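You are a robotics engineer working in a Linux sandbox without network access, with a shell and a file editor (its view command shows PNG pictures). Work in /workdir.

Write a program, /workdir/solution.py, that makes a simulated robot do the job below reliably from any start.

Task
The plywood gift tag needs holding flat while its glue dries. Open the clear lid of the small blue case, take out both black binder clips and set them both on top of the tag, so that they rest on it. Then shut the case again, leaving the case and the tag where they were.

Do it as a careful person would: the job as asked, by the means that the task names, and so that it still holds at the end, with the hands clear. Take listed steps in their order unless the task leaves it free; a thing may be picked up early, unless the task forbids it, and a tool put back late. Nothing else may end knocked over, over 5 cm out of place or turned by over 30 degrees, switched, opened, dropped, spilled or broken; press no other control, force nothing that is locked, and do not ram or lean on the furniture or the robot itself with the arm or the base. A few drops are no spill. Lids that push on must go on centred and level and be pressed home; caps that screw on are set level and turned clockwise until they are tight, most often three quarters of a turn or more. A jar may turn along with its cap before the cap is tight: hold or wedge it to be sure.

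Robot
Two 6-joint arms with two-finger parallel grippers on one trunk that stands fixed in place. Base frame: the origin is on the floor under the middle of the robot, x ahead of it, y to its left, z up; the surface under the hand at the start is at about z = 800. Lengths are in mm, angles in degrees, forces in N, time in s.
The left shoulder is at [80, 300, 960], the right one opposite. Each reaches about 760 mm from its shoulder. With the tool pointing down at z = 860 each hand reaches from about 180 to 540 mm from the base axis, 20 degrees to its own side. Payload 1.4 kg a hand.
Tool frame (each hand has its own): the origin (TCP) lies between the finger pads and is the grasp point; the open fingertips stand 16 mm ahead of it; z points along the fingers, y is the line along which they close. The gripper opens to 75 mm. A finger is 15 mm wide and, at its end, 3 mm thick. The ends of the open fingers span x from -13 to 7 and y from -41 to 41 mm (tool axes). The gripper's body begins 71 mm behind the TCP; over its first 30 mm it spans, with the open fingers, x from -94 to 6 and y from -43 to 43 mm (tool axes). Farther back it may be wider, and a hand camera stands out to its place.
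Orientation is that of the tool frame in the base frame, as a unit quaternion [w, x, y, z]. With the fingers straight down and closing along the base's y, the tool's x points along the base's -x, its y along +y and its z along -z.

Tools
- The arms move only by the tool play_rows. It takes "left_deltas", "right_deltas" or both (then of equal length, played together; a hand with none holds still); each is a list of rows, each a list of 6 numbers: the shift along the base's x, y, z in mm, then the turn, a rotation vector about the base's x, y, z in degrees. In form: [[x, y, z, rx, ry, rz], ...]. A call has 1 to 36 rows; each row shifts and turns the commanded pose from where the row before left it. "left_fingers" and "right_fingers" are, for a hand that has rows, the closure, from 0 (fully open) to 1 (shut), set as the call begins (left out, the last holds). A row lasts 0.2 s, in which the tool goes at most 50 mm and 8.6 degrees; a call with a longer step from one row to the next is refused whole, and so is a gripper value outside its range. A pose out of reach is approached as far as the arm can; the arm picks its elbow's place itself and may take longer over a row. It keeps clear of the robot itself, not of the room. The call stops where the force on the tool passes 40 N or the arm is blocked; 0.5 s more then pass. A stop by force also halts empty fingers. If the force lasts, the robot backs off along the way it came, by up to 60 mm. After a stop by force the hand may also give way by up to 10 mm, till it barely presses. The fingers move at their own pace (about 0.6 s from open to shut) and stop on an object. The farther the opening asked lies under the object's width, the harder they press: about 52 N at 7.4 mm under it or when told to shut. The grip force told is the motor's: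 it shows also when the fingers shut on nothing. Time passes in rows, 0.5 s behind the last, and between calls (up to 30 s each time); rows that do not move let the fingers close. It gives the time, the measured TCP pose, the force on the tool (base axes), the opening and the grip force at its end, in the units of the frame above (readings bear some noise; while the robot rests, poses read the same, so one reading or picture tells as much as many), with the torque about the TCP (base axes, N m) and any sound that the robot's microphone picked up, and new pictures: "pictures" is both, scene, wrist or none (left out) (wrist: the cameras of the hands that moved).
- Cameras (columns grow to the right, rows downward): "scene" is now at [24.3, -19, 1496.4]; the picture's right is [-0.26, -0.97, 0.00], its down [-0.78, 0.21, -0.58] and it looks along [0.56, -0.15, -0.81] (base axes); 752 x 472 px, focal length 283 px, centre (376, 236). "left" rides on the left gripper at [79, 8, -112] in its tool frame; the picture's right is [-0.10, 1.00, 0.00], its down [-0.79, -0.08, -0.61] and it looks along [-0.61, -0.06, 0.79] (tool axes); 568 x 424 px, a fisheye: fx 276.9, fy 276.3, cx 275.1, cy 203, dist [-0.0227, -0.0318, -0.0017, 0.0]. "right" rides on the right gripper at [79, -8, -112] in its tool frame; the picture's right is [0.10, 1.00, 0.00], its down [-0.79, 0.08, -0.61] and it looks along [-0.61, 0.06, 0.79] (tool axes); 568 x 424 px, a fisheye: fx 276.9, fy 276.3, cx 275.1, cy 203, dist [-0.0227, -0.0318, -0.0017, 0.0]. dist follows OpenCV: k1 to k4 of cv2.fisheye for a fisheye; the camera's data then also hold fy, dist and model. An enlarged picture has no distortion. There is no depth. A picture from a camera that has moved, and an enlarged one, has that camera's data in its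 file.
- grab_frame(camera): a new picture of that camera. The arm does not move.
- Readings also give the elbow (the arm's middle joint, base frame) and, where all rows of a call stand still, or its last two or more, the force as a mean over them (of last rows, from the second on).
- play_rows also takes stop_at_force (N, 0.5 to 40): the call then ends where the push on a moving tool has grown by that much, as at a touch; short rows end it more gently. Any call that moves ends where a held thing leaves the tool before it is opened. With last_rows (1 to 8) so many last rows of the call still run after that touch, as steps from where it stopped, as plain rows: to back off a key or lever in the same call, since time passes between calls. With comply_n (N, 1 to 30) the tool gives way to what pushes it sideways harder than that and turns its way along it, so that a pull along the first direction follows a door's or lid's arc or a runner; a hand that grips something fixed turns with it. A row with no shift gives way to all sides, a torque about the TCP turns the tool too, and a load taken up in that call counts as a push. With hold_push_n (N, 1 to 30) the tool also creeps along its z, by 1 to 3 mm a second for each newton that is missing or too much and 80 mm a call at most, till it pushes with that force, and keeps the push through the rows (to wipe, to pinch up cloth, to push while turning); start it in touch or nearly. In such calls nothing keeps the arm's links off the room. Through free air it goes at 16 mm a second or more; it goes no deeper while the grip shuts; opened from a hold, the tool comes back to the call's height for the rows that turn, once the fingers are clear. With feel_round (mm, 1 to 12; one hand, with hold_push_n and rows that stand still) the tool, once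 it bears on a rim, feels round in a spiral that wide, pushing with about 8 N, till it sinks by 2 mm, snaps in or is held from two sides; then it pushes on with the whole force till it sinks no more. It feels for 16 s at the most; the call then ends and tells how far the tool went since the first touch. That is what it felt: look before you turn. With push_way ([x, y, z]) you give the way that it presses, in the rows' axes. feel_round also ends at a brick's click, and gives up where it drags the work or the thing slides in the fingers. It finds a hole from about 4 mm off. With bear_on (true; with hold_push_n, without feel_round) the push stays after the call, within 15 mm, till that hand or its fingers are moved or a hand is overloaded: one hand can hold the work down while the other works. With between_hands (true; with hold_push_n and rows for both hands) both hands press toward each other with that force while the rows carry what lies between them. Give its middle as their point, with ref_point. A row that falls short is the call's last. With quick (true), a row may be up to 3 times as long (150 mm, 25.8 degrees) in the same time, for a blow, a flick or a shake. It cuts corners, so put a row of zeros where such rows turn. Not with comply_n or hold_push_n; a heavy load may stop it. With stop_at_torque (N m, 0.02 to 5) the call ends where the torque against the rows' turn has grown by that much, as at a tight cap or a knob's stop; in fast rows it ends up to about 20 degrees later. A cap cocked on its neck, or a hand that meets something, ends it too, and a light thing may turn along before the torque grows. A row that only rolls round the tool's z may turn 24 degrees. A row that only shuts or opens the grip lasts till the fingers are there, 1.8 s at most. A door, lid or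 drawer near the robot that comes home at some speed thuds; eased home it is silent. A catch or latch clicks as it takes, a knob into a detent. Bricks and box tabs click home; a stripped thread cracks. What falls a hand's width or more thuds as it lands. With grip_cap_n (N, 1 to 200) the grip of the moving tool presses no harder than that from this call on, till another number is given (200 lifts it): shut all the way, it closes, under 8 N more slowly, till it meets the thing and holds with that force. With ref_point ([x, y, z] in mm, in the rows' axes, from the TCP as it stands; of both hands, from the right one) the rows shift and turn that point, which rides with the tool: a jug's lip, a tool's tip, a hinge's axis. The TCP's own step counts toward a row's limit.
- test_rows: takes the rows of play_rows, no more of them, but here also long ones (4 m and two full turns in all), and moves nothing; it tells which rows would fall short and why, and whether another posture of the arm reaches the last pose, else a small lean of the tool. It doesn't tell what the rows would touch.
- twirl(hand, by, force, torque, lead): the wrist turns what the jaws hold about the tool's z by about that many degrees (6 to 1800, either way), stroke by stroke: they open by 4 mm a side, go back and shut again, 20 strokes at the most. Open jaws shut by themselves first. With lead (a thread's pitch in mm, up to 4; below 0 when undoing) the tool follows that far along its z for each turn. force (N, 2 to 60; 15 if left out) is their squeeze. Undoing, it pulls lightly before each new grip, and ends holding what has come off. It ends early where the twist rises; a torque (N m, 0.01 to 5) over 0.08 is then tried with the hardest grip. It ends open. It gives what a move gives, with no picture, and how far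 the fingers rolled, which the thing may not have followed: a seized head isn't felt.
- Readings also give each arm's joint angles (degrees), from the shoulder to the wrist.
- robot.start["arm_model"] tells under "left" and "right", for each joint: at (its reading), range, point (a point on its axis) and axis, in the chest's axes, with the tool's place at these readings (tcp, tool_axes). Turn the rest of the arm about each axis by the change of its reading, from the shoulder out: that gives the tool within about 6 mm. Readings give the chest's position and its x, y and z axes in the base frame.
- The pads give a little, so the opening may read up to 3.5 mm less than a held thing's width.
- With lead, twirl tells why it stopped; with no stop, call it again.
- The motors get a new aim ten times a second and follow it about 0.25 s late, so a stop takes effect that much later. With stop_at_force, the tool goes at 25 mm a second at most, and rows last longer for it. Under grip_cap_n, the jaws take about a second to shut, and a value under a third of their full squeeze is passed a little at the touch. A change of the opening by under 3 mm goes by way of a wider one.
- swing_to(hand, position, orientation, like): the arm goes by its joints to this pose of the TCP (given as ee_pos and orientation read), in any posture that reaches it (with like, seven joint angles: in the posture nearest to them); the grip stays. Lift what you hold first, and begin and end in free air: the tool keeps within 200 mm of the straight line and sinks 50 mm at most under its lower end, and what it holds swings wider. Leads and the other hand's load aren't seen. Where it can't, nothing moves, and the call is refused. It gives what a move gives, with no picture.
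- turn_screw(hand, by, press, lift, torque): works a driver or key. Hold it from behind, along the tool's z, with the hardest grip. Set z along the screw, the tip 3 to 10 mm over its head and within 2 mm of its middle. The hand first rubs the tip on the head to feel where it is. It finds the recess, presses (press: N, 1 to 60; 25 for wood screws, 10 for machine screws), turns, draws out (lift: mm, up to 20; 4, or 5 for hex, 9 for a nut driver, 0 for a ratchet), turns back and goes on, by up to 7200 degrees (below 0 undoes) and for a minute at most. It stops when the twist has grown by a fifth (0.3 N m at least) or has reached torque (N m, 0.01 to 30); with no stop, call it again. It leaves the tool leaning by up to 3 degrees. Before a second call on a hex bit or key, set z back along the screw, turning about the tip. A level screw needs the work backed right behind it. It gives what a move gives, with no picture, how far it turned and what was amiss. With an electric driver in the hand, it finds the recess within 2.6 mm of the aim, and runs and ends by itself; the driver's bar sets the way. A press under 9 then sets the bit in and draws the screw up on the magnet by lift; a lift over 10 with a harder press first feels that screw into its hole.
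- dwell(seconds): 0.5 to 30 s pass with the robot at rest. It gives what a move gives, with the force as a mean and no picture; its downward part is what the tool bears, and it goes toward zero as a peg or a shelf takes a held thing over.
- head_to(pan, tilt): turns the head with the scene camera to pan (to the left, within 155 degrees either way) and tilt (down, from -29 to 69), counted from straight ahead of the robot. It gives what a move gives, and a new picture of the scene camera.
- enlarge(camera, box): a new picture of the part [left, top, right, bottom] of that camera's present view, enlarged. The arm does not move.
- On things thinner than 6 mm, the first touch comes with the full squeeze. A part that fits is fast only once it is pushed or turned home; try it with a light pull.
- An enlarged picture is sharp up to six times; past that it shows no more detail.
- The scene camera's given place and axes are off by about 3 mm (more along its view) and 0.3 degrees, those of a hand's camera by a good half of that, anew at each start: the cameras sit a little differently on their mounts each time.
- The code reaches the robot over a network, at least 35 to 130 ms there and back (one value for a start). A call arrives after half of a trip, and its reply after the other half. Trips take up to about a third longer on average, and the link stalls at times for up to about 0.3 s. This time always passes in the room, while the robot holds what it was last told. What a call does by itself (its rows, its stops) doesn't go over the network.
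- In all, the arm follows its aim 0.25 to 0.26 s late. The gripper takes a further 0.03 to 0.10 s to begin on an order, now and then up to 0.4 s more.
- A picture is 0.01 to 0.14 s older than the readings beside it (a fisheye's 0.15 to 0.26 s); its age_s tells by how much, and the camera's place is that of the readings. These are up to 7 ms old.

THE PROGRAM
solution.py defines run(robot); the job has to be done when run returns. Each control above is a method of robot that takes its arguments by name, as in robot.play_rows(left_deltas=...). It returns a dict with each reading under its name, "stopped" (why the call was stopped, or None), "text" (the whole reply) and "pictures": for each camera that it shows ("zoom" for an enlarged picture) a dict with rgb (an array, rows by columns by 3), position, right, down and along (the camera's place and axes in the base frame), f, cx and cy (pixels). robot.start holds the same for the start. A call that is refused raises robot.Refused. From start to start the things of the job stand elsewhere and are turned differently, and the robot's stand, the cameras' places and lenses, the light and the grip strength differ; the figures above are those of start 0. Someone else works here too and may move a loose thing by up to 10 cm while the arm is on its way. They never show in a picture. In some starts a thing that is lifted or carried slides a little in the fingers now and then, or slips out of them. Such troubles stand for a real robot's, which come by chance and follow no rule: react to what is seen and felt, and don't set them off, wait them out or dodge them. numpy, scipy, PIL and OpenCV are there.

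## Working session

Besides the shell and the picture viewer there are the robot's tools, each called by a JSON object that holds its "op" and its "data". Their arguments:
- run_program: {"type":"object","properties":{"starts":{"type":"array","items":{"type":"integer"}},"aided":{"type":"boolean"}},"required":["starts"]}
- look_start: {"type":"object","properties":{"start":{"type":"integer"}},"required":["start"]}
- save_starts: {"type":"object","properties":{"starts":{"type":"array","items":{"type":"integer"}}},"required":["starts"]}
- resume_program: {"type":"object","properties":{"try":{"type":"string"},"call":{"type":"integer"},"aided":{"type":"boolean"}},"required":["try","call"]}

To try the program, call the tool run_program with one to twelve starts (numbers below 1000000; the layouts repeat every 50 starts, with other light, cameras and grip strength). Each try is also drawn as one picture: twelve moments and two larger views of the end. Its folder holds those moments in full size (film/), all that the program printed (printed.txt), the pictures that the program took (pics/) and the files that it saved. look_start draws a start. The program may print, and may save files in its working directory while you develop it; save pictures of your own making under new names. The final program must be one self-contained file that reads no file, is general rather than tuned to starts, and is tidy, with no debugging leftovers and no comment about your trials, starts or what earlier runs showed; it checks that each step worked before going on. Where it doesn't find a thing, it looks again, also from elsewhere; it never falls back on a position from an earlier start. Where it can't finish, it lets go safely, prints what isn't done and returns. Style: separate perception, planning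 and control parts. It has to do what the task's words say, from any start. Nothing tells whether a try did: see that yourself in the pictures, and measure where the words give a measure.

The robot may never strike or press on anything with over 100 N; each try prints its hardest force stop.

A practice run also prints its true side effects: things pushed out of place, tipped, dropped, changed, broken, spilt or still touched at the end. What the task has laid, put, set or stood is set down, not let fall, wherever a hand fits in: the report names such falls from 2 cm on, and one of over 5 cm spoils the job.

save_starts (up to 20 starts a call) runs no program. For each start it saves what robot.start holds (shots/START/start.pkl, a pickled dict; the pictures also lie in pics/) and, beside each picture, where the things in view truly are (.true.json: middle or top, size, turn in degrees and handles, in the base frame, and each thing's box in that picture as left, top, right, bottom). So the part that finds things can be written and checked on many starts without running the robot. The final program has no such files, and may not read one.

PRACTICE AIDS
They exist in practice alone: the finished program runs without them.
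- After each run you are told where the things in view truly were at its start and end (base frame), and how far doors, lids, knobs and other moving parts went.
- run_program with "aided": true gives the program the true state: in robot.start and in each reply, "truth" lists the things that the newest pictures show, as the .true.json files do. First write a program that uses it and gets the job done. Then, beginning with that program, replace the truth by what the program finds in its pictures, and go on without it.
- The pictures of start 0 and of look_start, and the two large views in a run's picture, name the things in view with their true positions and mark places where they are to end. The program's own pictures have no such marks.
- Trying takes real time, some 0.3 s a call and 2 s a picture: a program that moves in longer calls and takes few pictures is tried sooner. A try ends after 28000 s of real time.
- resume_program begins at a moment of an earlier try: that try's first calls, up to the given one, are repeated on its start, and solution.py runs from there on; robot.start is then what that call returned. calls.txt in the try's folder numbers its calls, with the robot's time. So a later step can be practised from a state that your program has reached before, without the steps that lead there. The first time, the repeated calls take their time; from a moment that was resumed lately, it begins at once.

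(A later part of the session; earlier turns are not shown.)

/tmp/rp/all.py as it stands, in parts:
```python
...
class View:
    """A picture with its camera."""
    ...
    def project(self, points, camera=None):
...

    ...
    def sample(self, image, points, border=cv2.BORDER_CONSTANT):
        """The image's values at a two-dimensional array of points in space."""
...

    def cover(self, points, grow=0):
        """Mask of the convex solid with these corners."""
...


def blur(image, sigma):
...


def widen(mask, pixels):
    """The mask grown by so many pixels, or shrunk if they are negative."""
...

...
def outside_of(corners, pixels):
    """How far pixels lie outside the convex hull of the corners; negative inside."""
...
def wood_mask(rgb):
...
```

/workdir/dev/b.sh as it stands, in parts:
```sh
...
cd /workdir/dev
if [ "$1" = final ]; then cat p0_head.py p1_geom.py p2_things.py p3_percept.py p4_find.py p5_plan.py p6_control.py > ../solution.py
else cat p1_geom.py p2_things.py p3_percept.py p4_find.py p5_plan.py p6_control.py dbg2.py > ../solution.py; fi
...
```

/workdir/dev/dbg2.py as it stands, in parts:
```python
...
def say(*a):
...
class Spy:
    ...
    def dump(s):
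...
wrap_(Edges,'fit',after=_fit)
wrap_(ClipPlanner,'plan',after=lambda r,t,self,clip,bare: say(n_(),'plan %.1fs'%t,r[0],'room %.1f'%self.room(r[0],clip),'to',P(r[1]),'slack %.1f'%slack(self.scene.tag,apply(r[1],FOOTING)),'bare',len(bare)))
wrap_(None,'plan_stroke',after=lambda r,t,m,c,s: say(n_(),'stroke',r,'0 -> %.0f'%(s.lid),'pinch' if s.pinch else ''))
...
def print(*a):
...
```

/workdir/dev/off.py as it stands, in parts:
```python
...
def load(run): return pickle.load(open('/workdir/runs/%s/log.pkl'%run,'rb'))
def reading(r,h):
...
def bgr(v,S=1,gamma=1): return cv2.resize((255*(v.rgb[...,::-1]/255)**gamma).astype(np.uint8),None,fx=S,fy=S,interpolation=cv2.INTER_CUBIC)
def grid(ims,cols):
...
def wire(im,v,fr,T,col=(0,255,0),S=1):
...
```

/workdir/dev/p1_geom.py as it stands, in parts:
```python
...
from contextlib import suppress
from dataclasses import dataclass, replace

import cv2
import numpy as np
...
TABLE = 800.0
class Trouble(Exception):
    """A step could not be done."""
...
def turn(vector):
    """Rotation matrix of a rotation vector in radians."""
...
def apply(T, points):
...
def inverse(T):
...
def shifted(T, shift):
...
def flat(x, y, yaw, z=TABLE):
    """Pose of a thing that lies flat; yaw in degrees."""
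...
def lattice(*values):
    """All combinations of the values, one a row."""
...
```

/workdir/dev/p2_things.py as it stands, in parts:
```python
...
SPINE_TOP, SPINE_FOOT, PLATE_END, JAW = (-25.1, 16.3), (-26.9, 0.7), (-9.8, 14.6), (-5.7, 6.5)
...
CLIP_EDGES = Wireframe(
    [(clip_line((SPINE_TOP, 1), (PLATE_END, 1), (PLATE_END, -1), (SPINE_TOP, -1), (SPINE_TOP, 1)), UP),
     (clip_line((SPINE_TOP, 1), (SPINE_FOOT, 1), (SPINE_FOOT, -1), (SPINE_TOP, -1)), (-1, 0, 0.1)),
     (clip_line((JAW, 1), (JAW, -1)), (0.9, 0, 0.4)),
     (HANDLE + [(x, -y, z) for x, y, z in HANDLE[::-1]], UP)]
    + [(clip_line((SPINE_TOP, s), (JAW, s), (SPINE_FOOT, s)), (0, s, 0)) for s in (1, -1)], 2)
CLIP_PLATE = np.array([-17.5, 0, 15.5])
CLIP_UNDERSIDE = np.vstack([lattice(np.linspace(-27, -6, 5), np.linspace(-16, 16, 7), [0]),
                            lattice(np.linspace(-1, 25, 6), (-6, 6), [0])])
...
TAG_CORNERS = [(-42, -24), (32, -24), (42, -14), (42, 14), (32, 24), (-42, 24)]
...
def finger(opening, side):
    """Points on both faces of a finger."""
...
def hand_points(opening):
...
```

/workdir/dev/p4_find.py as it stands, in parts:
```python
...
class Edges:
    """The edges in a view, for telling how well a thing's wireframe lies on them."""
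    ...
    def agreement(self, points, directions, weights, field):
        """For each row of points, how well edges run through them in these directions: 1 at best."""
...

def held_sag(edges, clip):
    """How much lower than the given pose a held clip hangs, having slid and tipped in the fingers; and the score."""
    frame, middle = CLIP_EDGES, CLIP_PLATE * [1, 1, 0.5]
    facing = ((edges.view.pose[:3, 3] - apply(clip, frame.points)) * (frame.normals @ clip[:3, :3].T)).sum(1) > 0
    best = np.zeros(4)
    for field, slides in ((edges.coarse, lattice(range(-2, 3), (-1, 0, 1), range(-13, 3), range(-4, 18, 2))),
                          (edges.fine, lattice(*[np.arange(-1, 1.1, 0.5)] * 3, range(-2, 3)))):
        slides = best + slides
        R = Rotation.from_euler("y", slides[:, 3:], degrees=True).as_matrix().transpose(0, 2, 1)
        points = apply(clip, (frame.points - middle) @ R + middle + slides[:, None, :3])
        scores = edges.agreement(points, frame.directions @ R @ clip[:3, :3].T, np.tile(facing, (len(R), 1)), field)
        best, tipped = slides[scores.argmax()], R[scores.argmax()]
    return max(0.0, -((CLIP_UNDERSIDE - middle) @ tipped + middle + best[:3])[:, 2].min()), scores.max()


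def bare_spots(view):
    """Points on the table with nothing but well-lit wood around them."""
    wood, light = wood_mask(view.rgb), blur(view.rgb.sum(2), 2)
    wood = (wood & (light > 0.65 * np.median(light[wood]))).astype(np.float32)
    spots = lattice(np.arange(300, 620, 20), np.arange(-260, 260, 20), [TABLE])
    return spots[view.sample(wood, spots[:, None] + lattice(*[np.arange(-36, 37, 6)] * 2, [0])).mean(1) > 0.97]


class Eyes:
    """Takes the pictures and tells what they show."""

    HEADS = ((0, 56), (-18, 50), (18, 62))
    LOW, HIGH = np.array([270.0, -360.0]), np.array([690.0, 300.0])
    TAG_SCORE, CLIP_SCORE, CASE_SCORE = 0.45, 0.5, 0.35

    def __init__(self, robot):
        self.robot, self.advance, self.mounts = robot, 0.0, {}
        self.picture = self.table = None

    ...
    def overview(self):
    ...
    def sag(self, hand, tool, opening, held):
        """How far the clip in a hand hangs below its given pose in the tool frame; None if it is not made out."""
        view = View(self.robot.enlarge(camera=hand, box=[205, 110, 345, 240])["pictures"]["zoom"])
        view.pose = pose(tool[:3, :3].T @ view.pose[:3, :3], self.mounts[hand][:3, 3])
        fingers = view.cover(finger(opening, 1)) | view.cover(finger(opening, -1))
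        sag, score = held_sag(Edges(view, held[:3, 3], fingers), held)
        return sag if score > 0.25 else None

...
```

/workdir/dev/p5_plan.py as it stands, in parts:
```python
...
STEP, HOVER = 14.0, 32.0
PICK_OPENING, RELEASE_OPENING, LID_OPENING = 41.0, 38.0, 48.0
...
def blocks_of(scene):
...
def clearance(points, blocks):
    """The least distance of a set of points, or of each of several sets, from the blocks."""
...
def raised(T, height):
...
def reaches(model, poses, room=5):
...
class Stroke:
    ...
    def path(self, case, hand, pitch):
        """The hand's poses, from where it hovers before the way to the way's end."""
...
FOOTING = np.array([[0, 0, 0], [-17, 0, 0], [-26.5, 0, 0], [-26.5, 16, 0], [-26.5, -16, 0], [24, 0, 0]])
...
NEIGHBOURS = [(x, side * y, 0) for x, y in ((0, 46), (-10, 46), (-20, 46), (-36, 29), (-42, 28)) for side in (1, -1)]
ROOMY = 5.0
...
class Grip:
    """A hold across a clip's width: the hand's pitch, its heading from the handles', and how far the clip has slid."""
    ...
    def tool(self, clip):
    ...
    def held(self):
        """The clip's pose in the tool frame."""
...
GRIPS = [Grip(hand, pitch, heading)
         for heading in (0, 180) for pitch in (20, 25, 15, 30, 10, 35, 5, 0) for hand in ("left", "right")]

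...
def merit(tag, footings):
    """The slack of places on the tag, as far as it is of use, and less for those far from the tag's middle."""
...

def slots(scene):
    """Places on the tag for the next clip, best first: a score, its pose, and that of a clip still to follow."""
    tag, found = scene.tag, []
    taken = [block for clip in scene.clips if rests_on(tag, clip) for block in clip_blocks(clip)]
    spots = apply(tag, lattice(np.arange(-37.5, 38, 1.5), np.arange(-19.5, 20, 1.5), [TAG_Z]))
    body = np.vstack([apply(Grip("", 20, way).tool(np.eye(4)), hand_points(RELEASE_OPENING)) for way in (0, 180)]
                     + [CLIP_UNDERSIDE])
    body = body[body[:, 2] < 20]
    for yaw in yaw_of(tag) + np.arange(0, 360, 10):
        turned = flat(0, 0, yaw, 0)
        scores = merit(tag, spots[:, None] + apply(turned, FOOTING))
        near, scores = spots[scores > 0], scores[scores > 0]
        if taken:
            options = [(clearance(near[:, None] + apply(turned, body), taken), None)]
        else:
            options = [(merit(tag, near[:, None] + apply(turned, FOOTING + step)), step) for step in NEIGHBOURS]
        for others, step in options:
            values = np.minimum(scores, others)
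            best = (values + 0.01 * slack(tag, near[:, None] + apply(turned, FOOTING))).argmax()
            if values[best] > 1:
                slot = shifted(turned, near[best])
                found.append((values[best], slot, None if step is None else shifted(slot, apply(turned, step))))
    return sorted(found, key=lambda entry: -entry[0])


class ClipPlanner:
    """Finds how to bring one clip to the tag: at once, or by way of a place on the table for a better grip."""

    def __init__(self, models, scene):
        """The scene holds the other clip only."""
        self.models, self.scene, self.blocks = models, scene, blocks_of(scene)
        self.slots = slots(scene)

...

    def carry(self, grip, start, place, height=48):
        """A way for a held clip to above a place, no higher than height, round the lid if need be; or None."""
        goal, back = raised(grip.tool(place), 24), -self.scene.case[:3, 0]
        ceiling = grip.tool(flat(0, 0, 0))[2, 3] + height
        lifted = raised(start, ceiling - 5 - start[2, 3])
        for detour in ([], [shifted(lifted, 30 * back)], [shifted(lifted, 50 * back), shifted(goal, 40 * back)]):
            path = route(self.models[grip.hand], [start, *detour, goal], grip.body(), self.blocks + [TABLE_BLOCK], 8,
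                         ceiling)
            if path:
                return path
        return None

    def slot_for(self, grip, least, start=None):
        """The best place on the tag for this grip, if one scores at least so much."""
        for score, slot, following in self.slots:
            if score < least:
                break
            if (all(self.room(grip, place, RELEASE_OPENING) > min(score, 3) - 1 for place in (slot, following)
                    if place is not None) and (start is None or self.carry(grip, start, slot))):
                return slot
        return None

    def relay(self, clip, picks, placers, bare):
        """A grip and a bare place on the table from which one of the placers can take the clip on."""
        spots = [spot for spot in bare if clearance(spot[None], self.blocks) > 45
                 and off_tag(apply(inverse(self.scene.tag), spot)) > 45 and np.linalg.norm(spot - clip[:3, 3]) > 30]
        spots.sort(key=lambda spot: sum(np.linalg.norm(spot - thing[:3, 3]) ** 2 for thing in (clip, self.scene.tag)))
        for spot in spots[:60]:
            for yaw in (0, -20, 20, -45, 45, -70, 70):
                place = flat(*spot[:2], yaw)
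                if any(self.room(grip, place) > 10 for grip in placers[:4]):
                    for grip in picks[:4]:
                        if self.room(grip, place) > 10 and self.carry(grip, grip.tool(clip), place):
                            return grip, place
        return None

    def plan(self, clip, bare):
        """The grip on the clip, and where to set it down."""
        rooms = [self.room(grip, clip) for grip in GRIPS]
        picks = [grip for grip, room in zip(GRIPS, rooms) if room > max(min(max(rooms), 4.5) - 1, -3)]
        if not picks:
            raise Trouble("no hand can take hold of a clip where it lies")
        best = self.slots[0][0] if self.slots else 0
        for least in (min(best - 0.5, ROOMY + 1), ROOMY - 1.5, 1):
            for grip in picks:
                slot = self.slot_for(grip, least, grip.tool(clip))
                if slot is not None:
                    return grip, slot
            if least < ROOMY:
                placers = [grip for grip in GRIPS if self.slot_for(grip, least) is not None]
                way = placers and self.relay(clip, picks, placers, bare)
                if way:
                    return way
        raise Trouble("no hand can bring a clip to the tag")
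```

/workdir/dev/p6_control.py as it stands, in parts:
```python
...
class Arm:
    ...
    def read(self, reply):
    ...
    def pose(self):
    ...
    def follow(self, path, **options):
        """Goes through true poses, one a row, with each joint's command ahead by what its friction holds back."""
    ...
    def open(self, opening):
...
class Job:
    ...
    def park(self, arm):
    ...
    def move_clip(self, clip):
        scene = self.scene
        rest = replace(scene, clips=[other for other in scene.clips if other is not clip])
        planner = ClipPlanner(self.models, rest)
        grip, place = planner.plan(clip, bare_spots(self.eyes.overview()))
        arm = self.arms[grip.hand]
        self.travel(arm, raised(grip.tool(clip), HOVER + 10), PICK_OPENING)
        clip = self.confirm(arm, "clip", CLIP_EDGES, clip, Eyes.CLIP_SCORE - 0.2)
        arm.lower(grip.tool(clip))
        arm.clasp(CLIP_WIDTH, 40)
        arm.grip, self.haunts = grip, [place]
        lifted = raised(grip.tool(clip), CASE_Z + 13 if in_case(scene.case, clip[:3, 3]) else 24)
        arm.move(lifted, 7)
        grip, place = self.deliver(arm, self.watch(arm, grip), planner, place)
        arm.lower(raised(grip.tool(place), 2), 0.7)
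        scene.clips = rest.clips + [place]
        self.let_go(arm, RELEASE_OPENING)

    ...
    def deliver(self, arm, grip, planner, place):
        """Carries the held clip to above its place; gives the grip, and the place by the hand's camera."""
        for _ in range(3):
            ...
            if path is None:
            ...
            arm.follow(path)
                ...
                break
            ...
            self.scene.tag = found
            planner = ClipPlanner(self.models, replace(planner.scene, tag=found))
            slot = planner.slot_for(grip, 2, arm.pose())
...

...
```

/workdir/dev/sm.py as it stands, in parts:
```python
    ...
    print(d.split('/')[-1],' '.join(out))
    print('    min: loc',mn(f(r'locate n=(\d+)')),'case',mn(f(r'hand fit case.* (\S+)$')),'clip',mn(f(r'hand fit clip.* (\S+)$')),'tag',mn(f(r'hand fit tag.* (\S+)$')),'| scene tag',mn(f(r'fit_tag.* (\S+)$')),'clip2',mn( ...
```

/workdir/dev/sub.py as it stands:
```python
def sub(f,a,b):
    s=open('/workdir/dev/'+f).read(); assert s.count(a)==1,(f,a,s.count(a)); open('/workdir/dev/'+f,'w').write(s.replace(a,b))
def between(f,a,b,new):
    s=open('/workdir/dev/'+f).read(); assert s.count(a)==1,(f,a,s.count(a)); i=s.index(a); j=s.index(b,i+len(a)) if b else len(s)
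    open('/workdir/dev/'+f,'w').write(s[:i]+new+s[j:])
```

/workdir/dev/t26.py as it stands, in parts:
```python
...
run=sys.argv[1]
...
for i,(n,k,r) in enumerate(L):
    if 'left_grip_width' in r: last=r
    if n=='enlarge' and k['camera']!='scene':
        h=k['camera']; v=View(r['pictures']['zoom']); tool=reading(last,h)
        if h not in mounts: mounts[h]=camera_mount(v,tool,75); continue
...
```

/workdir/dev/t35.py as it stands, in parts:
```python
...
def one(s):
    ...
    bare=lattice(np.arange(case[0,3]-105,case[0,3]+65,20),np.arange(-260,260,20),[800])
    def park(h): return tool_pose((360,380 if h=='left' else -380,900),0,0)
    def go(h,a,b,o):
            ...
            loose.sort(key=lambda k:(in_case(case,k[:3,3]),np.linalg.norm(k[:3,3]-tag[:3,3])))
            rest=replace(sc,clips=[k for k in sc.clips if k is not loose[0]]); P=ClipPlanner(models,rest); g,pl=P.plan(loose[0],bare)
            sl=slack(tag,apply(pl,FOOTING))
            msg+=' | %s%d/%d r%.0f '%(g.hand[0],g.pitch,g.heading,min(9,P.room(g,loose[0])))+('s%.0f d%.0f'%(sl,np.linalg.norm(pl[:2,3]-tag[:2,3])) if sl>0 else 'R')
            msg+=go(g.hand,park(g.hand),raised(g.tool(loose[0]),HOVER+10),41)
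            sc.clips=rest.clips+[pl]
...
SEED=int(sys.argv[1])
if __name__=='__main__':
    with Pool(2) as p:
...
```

View /workdir/runs/023_start19/film.png

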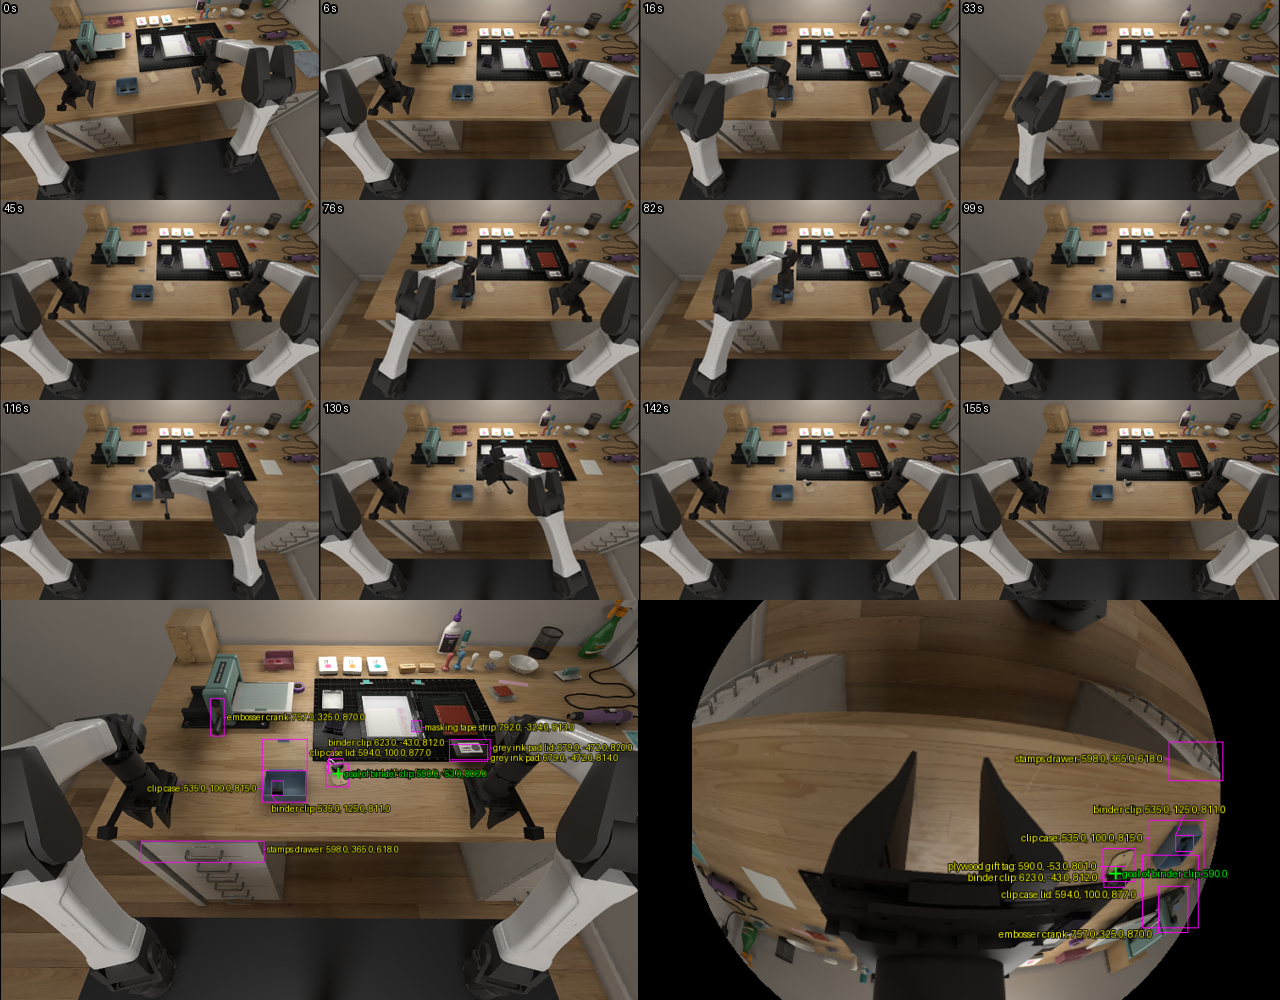

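```bash
cd /workdir/dev; cat t26.py; cat > t40.py <<'E'
# held-clip pictures with nominal overlay
exec(open('off.py').read())
import re
def cases(run):
    log=load(run); T=open('../runs/%s/say.txt'%run).read().split('\n'); out=[]; g=None; mounts={}
    ms=[np.array(re.search(r'\[(.*)\]',l).group(1).split(),float) for l in T if 'mount' in l]; mounts=dict(zip(('left','right'),ms))
    for j,l in enumerate(T):
        if m:=re.search(r"Grip\(hand='(\w+)', pitch=(\d+), heading=(\d+)",l): g=Grip(m.group(1),int(m.group(2)),int(m.group(3)))
        if ' sag ' in l and 'score' in l:
            i=int(re.search(r'#(\d+)',T[j-1]).group(1)); r=log[i][2]; h=g.hand; tool=reading(r,h)
            v=View(log[i+1][2]['pictures']['zoom']); v.pose=pose(tool[:3,:3].T@v.pose[:3,:3],mounts[h])
            out.append((run[-2:]+' #%d '%i+l.strip()[:20],v,g,r[h+'_grip_width']))
    return out
if __name__=='__main__':
    ims=[]
    for a in sys.argv[1:]:
        run,*k=a.split(':')
        for n,(txt,v,g,w) in enumerate(cases(run)):
            if k and str(n) not in k[0]: continue
            im=bgr(v,1,0.55); wire(im,v,CLIP_EDGES,g.held()); im=cv2.resize(im,(400,372),interpolation=cv2.INTER_AREA)
            cv2.putText(im,txt+' p%d'%g.pitch,(3,14),0,.45,(0,0,255),1); ims.append(im)
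    grid(ims,4)
E
python3 t40.py 023_start19 023_start17:23 023_start23:23
```

```text
exec(open('/workdir/dev/off.py').read())
run=sys.argv[1]
L=load(run); ims=[]; last=L[0][2]; mounts={}
for i,(n,k,r) in enumerate(L):
    if 'left_grip_width' in r: last=r
    if n=='enlarge' and k['camera']!='scene':
        h=k['camera']; v=View(r['pictures']['zoom']); tool=reading(last,h)
        if h not in mounts: mounts[h]=camera_mount(v,tool,75); continue
        v.pose=pose(tool[:3,:3].T@v.pose[:3,:3],mounts[h][:3,3])
        im=bgr(v,1,0.6); wire(im,v,CLIP_EDGES,Grip(h,20,0).held()); cv2.putText(im,'#%d %s'%(i,h),(5,25),0,0.9,(0,255,0),2); ims.append(cv2.resize(im,None,fx=.7,fy=.7,interpolation=cv2.INTER_AREA))
print(ims[0].shape); grid(ims,4)
```

View /workdir/m.png

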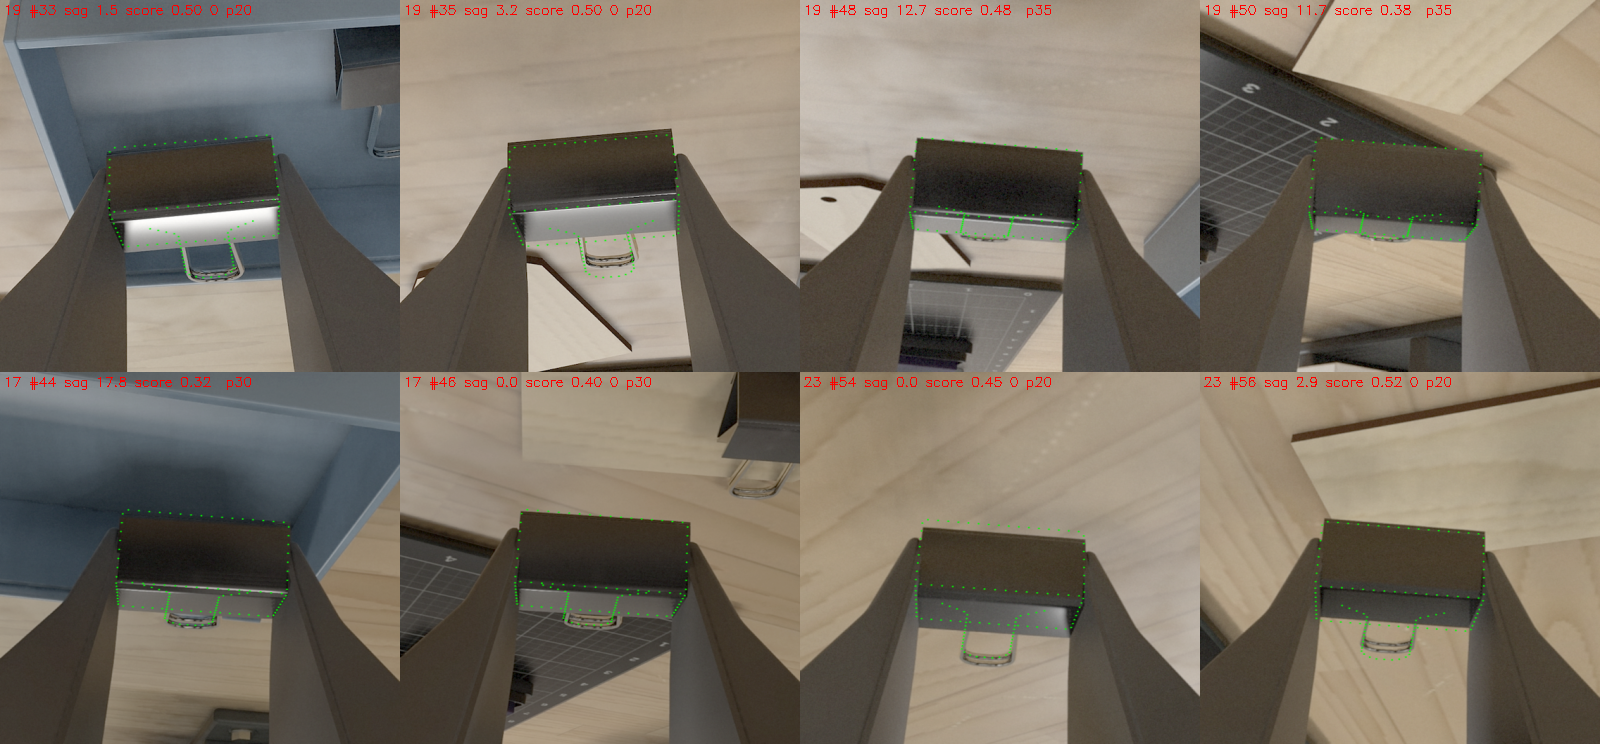

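```bash
cd /workdir/dev; cat > t41.py <<'E'
__name__='x'
exec(open('t40.py').read())
import os
C=[]
for d in sorted(glob.glob('../runs/018*')+glob.glob('../runs/020*')+glob.glob('../runs/023*')+glob.glob('../runs/02[4-9]*')+glob.glob('../runs/03*')):
    try: C+=[(os.path.basename(d)[:3]+' '+c[0],)+c[1:] for c in cases(os.path.basename(d))]
    except Exception as e: print(d,e)
pickle.dump([(t,vars(v),vars(g),w) for t,v,g,w in C],open('held.pkl','wb'))
print(len(C)); ims=[]
for txt,v,g,w in C:
    if float(txt.split('sag ')[1].split()[0])>2.5:
        im=bgr(v,1,0.55); wire(im,v,CLIP_EDGES,g.held()); im=cv2.resize(im[110:440,80:490],(320,258),interpolation=cv2.INTER_AREA)
        cv2.putText(im,txt[:28]+' p%d'%g.pitch,(3,14),0,.45,(0,0,255),1); ims.append(im)
print(len(ims)); grid(ims[:20],5)
E
python3 t41.py
```

```text
../runs/020_start11 'NoneType' object has no attribute 'group'
123
16
```

View /workdir/m.png

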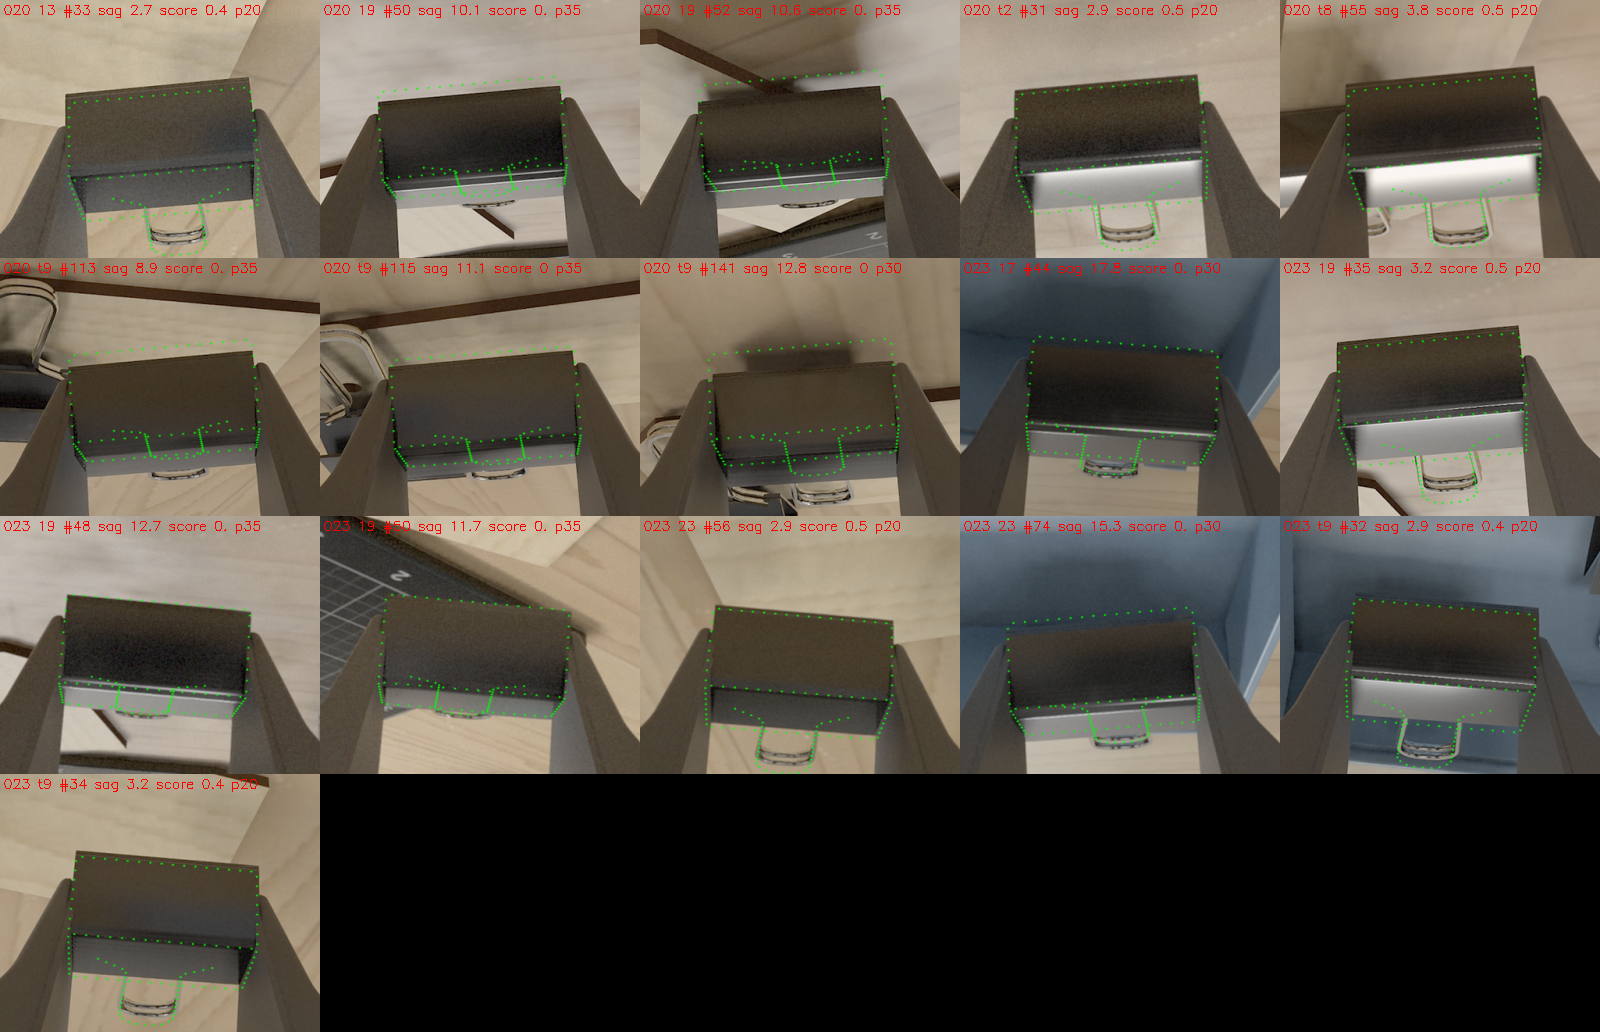

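```bash
cd /workdir/dev; cat > t42.py <<'E'
exec(open('off.py').read())
H=[]
for t,vv,g,w in pickle.load(open('held.pkl','rb')):
    v=View.__new__(View); v.__dict__.update(vv); H.append((t,v,Grip(**g),w))
def edges_of(v,g,w):
    return Edges(v,g.held()[:3,3],v.cover(finger(w,1))|v.cover(finger(w,-1)))
def table(edges,clip,slides,field):
    frame, middle = CLIP_EDGES, CLIP_PLATE * [1, 1, 0.5]
    view=edges.view
    P=apply(clip,frame.points)
    facing = ((view.pose[:3, 3] - P) * (frame.normals @ clip[:3, :3].T)).sum(1) > 0
    body=frame.points[:,0]<JAW[0]
    facing&=body|(outside_of(view.project(P[body]),view.project(P))>0)
    R = Rotation.from_euler("y", slides[:, 3:], degrees=True).as_matrix().transpose(0, 2, 1)
    points = apply(clip, (frame.points - middle) @ R + middle + slides[:, None, :3])
    return edges.agreement(points, frame.directions @ R @ clip[:3, :3].T, np.tile(facing, (len(R), 1)), field)
if __name__=='__main__':
  rows=[]
  for t,v,g,w in H:
    e=edges_of(v,g,w)
    S=lattice(range(-2,3),np.arange(-1,1.1,.5),np.arange(-12,5,.5),range(-6,18,2)); s=table(e,g.held(),S,e.fine)
    near=(S[:,2]>-4.1); b=S[near][s[near].argmax()]; f=S[~near][s[~near].argmax()]
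    rows.append((s[near].max()-s[~near].max(),t[:11],g.pitch,b,s[near].max(),f,s[~near].max()))
  rows.sort(key=lambda r:r[0])
  for r in rows[:14]: print('%.2f %s p%d near %s %.2f far %s %.2f'%r)
  B=np.array([r[3] for r in rows]); p=np.array([r[2] for r in rows])
  for q in (20,25,30,35): print(q,(p==q).sum(),B[p==q].mean(0),B[p==q].std(0),'min score %.2f'%min(r[4] for r in rows if r[2]==q))
E
time python3 t42.py
```

```text
0.06 023 17 #44  p30 near [-2.   0.5  1.5 -4. ] 0.40 far [ 2.  -0.5 -5.  16. ] 0.34
0.06 020 19 #73  p30 near [-2.   0.5  1.   2. ] 0.44 far [ 1.   0.  -4.5 12. ] 0.38
0.07 020 t4 #68  p30 near [ 1.  -0.5 -1.   2. ] 0.47 far [ 2.   0.  -5.5 12. ] 0.40
0.10 020 19 #75  p30 near [-2.   0.   1.5  2. ] 0.48 far [ 2.   0.  -4.5 12. ] 0.38
0.11 020 t2 #67  p25 near [-2.  0.  0.  2.] 0.51 far [ 2.  0. -5. 14.] 0.40
0.12 023 23 #30  p25 near [ 2.  -0.5  1.   0. ] 0.49 far [ 2.   0.  -4.5 16. ] 0.38
0.13 020 t5 #60  p25 near [-2.  -0.5  0.  -2. ] 0.53 far [ 2. -1. -5. 16.] 0.40
0.13 018 12 #55  p25 near [ 0.   0.5  0.5 -4. ] 0.45 far [ 2.   0.  -5.5 16. ] 0.32
0.13 020 14 #64  p25 near [ 1.  -1.   0.5  0. ] 0.50 far [ 2.   0.  -5.5 16. ] 0.36
0.13 020 14 #66  p25 near [-2.  -1.   0.5  0. ] 0.42 far [ 2.  -0.5 -4.5 16. ] 0.29
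0.14 020 t8 #55  p20 near [-1.   0.5  0.   2. ] 0.55 far [ 2.  1. -5. 16.] 0.41
0.14 023 15 #49  p25 near [0.  0.5 1.  2. ] 0.49 far [ 2.   0.  -5.5 16. ] 0.34
0.15 023 22 #62  p25 near [2.  0.5 1.  2. ] 0.46 far [ 2.   0.  -4.5 16. ] 0.32
0.15 020 t4 #70  p30 near [-2.   0.5  0.   0. ] 0.47 far [ 2.   0.5 -4.5 16. ] 0.32
20 72 [-0.8  0.1  1.4  2.1] [1.2 0.4 1.5 1.4] min score 0.43
25 30 [-0.8  0.   1.1  0.9] [1.5 0.5 1.2 1.6] min score 0.42
30 13 [-0.8  0.2  1.5  0. ] [1.6 0.4 1.5 1.6] min score 0.40
35 6 [ 0.8  0.1 -1.  14. ] [0.7 0.4 1.  0. ] min score 0.53
real	0m42.306s
user	0m37.528s
sys	0m5.212s
```

```bash
cd /workdir/dev; cat > t43.py <<'E'
__name__='x'
exec(open('t42.py').read())
# profile of horizontal-edge evidence along the view, relative to the fitted spine: where do lines lie?
ims=[]
for p in (20,25,30,35):
    acc=[]
    for t,v,g,w in H:
        if g.pitch!=p: continue
        e=edges_of(v,g,w); T=g.held()
        # spine-only alignment
        zs=np.arange(-4,5,.2); ys=np.linspace(-12,12,9)
        pts=np.array([[ (x,y,z+dz) for x,z in (SPINE_TOP,SPINE_FOOT) for y in ys] for dz in zs]); d=np.tile([0,1,0.],(len(zs),18,1))
        s=e.agreement(apply(T,pts),d@T[:3,:3].T,np.ones((len(zs),18)),e.fine); dz=zs[s.argmax()]
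        Y,Z=np.meshgrid(np.arange(-20,20,.1),np.arange(-4,42,.1))
        L=v.sample(v.rgb.sum(2),apply(T,np.stack([np.full(Y.shape,-25.1),Y*(1 if g.hand=='left' else -1),Z+dz],-1)))
        gy=np.abs(np.gradient(np.log(blur(L,1)+20),axis=0)); acc.append(np.minimum(gy/.03,1))
    im=cv2.cvtColor((np.mean(acc,0)*255).astype(np.uint8),cv2.COLOR_GRAY2BGR)
    v,g=[(v,g) for t,v,g,w in H if g.pitch==p][0]; c=apply(inverse(g.held()),v.pose[:3,3]); c[1]=-abs(c[1])*np.sign(c[1]*(1 if g.hand=='left' else -1))*-1
    P=CLIP_EDGES.points; Q=c+(P-c)*((-25.1-c[0])/(P[:,:1]-c[0]))
    for q in Q: cv2.circle(im,(int((q[1]+20)*10),int((q[2]+4)*10)),1,(0,0,255),-1)
    ims.append(im[::-1].copy())
grid(ims,4)
E
python3 t43.py
```

```text
(no output)
```

View /workdir/m.png

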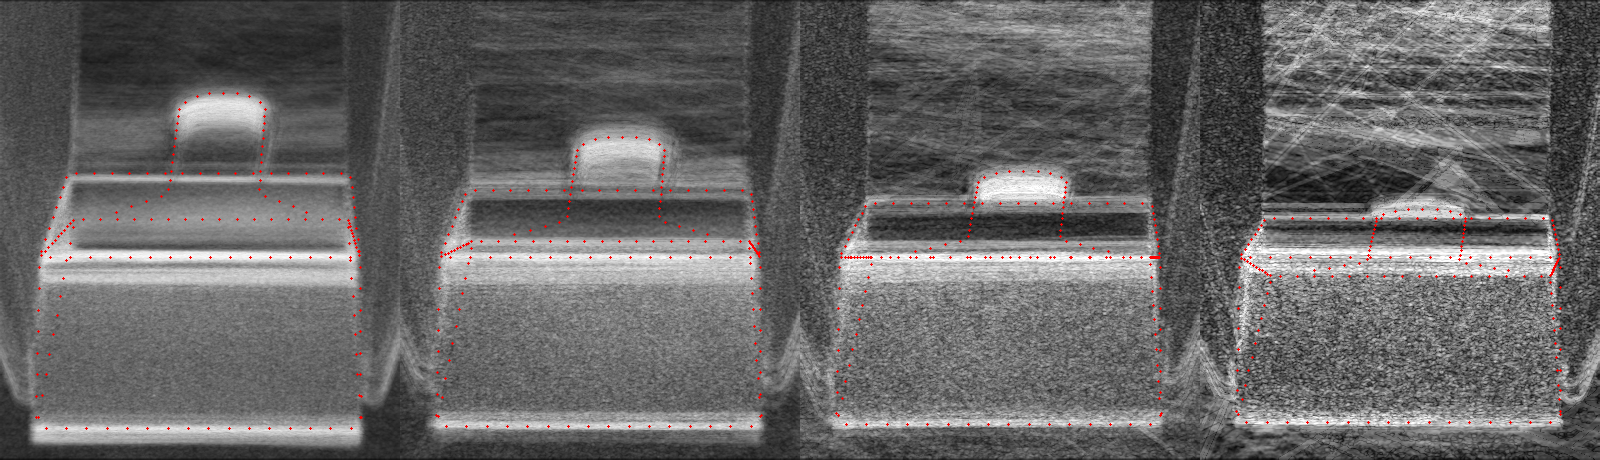

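```bash
cd /workdir/dev; cat > e.py <<'E'
exec(open('sub.py').read())
between('p4_find.py','def held_sag(','\n\ndef bare_spots','''def held_sag(edges, clip):
    """How much lower than the given pose a held clip hangs, having slid and tipped in the fingers; and the score."""
    frame, middle, view = CLIP_EDGES, CLIP_PLATE * [1, 1, 0.5], edges.view
    points, body = apply(clip, frame.points), frame.points[:, 0] < JAW[0]
    seen = ((view.pose[:3, 3] - points) * (frame.normals @ clip[:3, :3].T)).sum(1) > 0
    seen &= body | (outside_of(view.project(points[body]), view.project(points)) > 0)
    slides = lattice((-1.5, 0, 1.5), (-0.6, 0, 0.6), np.arange(-9, 5, 0.5), range(-4, 16, 2))
    R = Rotation.from_euler("y", slides[:, 3:], degrees=True).as_matrix().transpose(0, 2, 1)
    points = apply(clip, (frame.points[seen] - middle) @ R + middle + slides[:, None, :3])
    scores = edges.agreement(points, frame.directions[seen] @ R @ clip[:3, :3].T, np.ones(points.shape[:2]), edges.fine)
    best = (scores - np.abs(slides) @ [0.005, 0, 0.007, 0.009]).argmax()
    return max(0.0, -((CLIP_UNDERSIDE - middle) @ R[best] + middle + slides[best, :3])[:, 2].min()), scores[best]
''')
sub('p4_find.py','return sag if score > 0.25 else None','return sag if score > 0.33 else None')
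E
python3 e.py; cat > t44.py <<'E'
__name__='x'
exec(open('t42.py').read())
R=[]; mid=CLIP_PLATE*[1,1,.5]
for t,v,g,w in H:
    e=edges_of(v,g,w); r=[g.pitch,*held_sag(e,g.held())]
    for dz,rot in ((-6,0),(-4,8),(0,12)):
        Rm=turn([0,np.radians(rot),0]); S=pose(Rm,mid-Rm@mid+[0,0,dz])
        r+=[held_sag(e,g.held()@inverse(S))[0]+apply(S,CLIP_UNDERSIDE)[:,2].min()]
    R.append(r)
R=np.array(R)
for p in (20,25,30,35):
    m=R[:,0]==p; print(p,m.sum(),'sag max %.1f'%R[m,1].max(),'score min %.2f'%R[m,2].min(),'synthetic err mean',R[m,3:].mean(0),'min',R[m,3:].min(0),'max',R[m,3:].max(0))
E
time python3 t44.py
```

```text
20 72 sag max 3.9 score min 0.39 synthetic err mean [-0.3 -1.6 -1.9] min [-3.5 -6.9 -7.3] max [3.9 2.3 2.4]
25 30 sag max 2.3 score min 0.41 synthetic err mean [-0.3 -2.6 -3.4] min [-2.5 -6.4 -8.7] max [2.  1.8 1.5]
30 13 sag max 2.0 score min 0.40 synthetic err mean [-0.5 -2.9 -2.5] min [-4.2 -7.4 -6.8] max [2.  1.5 2.4]
35 6 sag max 0.0 score min 0.47 synthetic err mean [ 6.  -3.6 -5.6] min [-4.  -5.4 -8.7] max [11.1 -1.5 -1.5]
real	0m23.509s
user	0m22.821s
sys	0m1.388s
```

```bash
cd /workdir/dev; cat > t45.py <<'E'
exec(open('off.py').read())
out=[]
for s in range(35):
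    tr=json.load(open(glob.glob('../shots/%d/pics/*scene*.true.json'%s)[0]))['things']
    t=[t for t in tr if 'gift' in t['name']][0]; c=[t for t in tr if t['name']=='clip case'][0]; m=[t for t in tr if 'craft mat' in t['name']]
    if s==19: print(m)
    tag=flat(*t['centre'][:2],t['yaw']+180); P=apply(tag,[(x,y,0) for x,y in TAG_CORNERS])
    mat=np.array(c['centre'][:2])+(323,-394); size=m[0]['size'] if m else size
    d=np.maximum(np.abs(P[:,:2]-mat)-np.array(size[1::-1])/2,0); out.append((round(np.linalg.norm(d,axis=1).min()),s))
print(sorted(out))
E
python3 t45.py
```

```text
[]
[(3, 19), (3, 33), (15, 10), (20, 3), (21, 21), (26, 34), (29, 22), (32, 7), (51, 23), (54, 0), (56, 17), (58, 11), (61, 30), (83, 4), (84, 16), (86, 15), (93, 13), (95, 32), (101, 28), (109, 9), (112, 8), (115, 24), (119, 31), (125, 5), (125, 14), (126, 27), (133, 18), (142, 2), (145, 20), (149, 1), (149, 26), (151, 12), (160, 29), (186, 6), (195, 25)]
```

```bash
cd /workdir/dev; cat > e.py <<'E'
exec(open('sub.py').read())
between('p4_find.py','def bare_spots(view):','\n\nclass Eyes','''class Tabletop:
    """Where the table is free, by an overview. Bare spots have nothing but well-lit wood around them."""

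    def __init__(self, view):
        wood, light = wood_mask(view.rgb), blur(view.rgb.sum(2), 2)
        lit = (wood & (light > 0.65 * np.median(light[wood]))).astype(np.float32)
        spots = lattice(np.arange(300, 620, 20), np.arange(-260, 260, 20), [TABLE])
        self.bare = spots[view.sample(lit, spots[:, None] + lattice(*[np.arange(-36, 37, 6)] * 2, [0])).mean(1) > 0.97]
        self.view, self.covered = view, widen(widen(~wood, -18), 21).astype(np.float32)

    def free(self, points):
        """Whether no large thing, such as a mat, lies at these points."""
        return self.view.sample(self.covered, points[None]).max() < 0.5
''')
between('p5_plan.py','    def __init__(self, models, scene):','    def carry(','''    def __init__(self, models, scene, tabletop):
        """The scene holds the other clip only."""
        self.models, self.scene, self.tabletop, self.blocks = models, scene, tabletop, blocks_of(scene)
        self.slots, self.spare = slots(scene, tabletop), 7

    def room(self, grip, clip, opening=PICK_OPENING):
        """The hand's clearance when it holds a clip lying there; far below zero where it does not reach."""
        tool = grip.tool(clip)
        if not reaches(self.models[grip.hand], [tool, raised(tool, HOVER + 10)], self.spare):
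            return -1e3
        return clearance(apply(tool, hand_points(opening)), self.blocks)

''')
sub('p5_plan.py','def slots(scene):','def slots(scene, tabletop):')
sub('p5_plan.py','''    return sorted(found, key=lambda entry: -entry[0])


class ClipPlanner''','''    found = [(score if all(tabletop.free(apply(place, FOOTING)) for place in places) else min(score, 1.5), places)
             for score, places in found]
    return sorted(found, key=lambda entry: -entry[0])


class ClipPlanner''')
sub('p5_plan.py','''                slot = shifted(turned, near[best])
                found.append((values[best], slot, None if step is None else shifted(slot, apply(turned, step))))
''','''                found.append((values[best], [shifted(turned, near[best] + apply(turned, step)) for step in steps]))
''')
sub('p5_plan.py','''            options = [(clearance(near[:, None] + apply(turned, body), taken), None)]
        else:
            options = [(merit(tag, near[:, None] + apply(turned, FOOTING + step)), step) for step in NEIGHBOURS]
        for others, step in options:''','''            options = [(clearance(near[:, None] + apply(turned, body), taken), [(0, 0, 0)])]
        else:
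            options = [(merit(tag, near[:, None] + apply(turned, FOOTING + step)), [(0, 0, 0), step])
                       for step in NEIGHBOURS]
        for others, steps in options:''')
sub('p5_plan.py','best first: a score, its pose, and that of a clip still to follow.','best first: a score, and its pose with that of a clip still to follow.')
between('p5_plan.py','        for score, slot, following in self.slots:','    def relay(','''        for score, places in self.slots:
            if score < least:
                break
            if (all(self.room(grip, place, RELEASE_OPENING) > min(score, 3) - 1 for place in places)
                    and (start is None or self.carry(grip, start, places[0]))):
                return places[0]
        return None

''')
sub('p5_plan.py','def relay(self, clip, picks, placers, bare):','def relay(self, clip, picks, placers):')
sub('p5_plan.py','[spot for spot in bare if','[spot for spot in self.tabletop.bare if')
between('p5_plan.py','    def plan(self, clip, bare):',None,'''    def attempt(self, clip, least):
        """A grip on the clip and where to set it down, toward a place on the tag that scores so much; or None."""
        rooms = [self.room(grip, clip) for grip in GRIPS]
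        picks = [grip for grip, room in zip(GRIPS, rooms) if room > max(min(max(rooms), 4.5) - 1, -3)]
        for grip in picks:
            slot = self.slot_for(grip, least, grip.tool(clip))
            if slot is not None:
                return grip, slot
        if not picks or least > ROOMY:
            return None
        placers = list(islice((grip for grip in GRIPS if self.slot_for(grip, least) is not None), 4))
        return self.relay(clip, picks, placers) if placers else None

    def plan(self, clip):
        """The grip on the clip, and where to set it down; with less to spare if there is no easy way."""
        for self.spare, least in ((7, ROOMY + 1), (7, ROOMY - 1.5), (4, ROOMY - 1.5), (7, 1), (3, 1)):
            way = self.attempt(clip, least)
            if way:
                return way
        raise Trouble("no hand can bring a clip from where it lies to the tag")

''')
sub('p5_plan.py','for grip in placers[:4])','for grip in placers)')
sub('p5_plan.py','(20, 25, 15, 30, 10, 35, 5, 0)','(20, 25, 15, 30, 10, 35, 5, 0, 40)')
sub('p1_geom.py','from dataclasses import dataclass, replace\n','from dataclasses import dataclass, replace\nfrom itertools import islice\n')
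sub('p6_control.py','''        planner = ClipPlanner(self.models, rest)
        grip, place = planner.plan(clip, bare_spots(self.eyes.overview()))''','''        planner = ClipPlanner(self.models, rest, Tabletop(self.eyes.overview()))
        grip, place = planner.plan(clip)''')
sub('p6_control.py','ClipPlanner(self.models, replace(planner.scene, tag=found))','ClipPlanner(self.models, replace(planner.scene, tag=found), planner.tabletop)')
sub('dbg2.py','lambda r,t,self,clip,bare:','lambda r,t,self,clip:')
sub('dbg2.py',"'bare',len(bare))","'bare',len(self.tabletop.bare),'spare',self.spare)")
sub('t35.py',"P=ClipPlanner(models,rest); g,pl=P.plan(loose[0],bare)","P=ClipPlanner(models,rest,TT); g,pl=P.plan(loose[0])")
sub('t35.py',"    def park(h)","    class TT:\n        free=staticmethod(lambda P: not ((P[:,0]>case[0,3]+320-228-3)&(P[:,1]<case[1,3]-394+305)).any())\n    TT.bare=bare\n    def park(h)")
sub('t35.py',"msg+=go(g.hand,park(g.hand),raised","msg+=('' if P.spare==7 else ' SPARE')+('' if TT.free(apply(pl,FOOTING)) else ' MAT')+go(g.hand,park(g.hand),raised")
E
python3 e.py; ./b.sh; python3 - <<'E'
exec(open('/workdir/dev/off.py').read())
import re
ims=[]
for run in ('023_start19','023_start21','023_start22'):
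    log=load(run); i=int(re.findall(r'#(\d+) t\d+ plan',open('/workdir/runs/%s/say.txt'%run).read())[-1])
    v=View(log[i][2]['pictures']['zoom']); T=Tabletop(v); im=bgr(v); im[T.covered>0,2]=200
    for p in v.project(T.bare): cv2.circle(im,tuple(p.astype(int)),1,(0,255,0),-1)
    ims.append(im)
grid(ims,3)
print([t for t in log[0][2]['truth'] if 'mat' in t['name']],[t['centre'] for t in log[0][2]['truth'] if t['name']=='clip case'])
E
timeout 500 python3 t35.py 2 19 33 10 21 3 23 22 5
```

```text
built
[{'name': 'glass craft mat', 'centre': [808.0, -294.0, 802.0], 'size': [635.0, 434.0, 5.0], 'yaw': -90.0, 'tilt': 0, 'foot_top_z': [800.0, 805.0]}] [[485.0, 100.0, 815.0]]
19 [538 100] [590 -53] l60... | l20/0 r3 R.. | r35/0 r9 s4 d27 MAT.. | l20/0 r7 R.. | r25/0 r9 s6 d16.. l45... l35... t30
33 [488 100] [ 544 -174] l60... | l20/0 r3 R.. | r20/0 r9 s4 d29 MAT.. | l25/0 r5 R.. | r20/0 r9 s6 d17.. l35... l30... t14
10 [538  50] [ 582 -125] l60... | r30/0 r1 s6 d26.. | l25/0 r5 R.. | r20/0 r9 s8 d16.. l55... l40... t10
21 [538 100] [573 -59] l60... | l20/0 r3 R.. | r30/0 r9 s6 d31.. | l20/0 r7 R.. | r25/0 r9 s9 d15.. l45... l35... t14
 3 [438 100] [479 -23] l60... | l20/0 r3 R.. | l35/0 r9 s6 d30.. | l25/0 r5 s7 d14.. l25... l30... t10
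23 [538  50] [ 547 -241] l60... | r30/0 r1 s6 d31.. | l25/0 r5 R.. | r20/0 r9 s8 d16.. l50... l40... t11
22 [488 100] [523 -26] l60... | l20/0 r3 R.. | l25/0 r9 s6 d29.(6) | l25/0 r5 s7 d23.. l35... l30... t9
 5 [538  50] [472 -72] l60... | l25/0 r2 s6 d29.. | l20/0 r7 s7 d23.. l50... l40... t7
```

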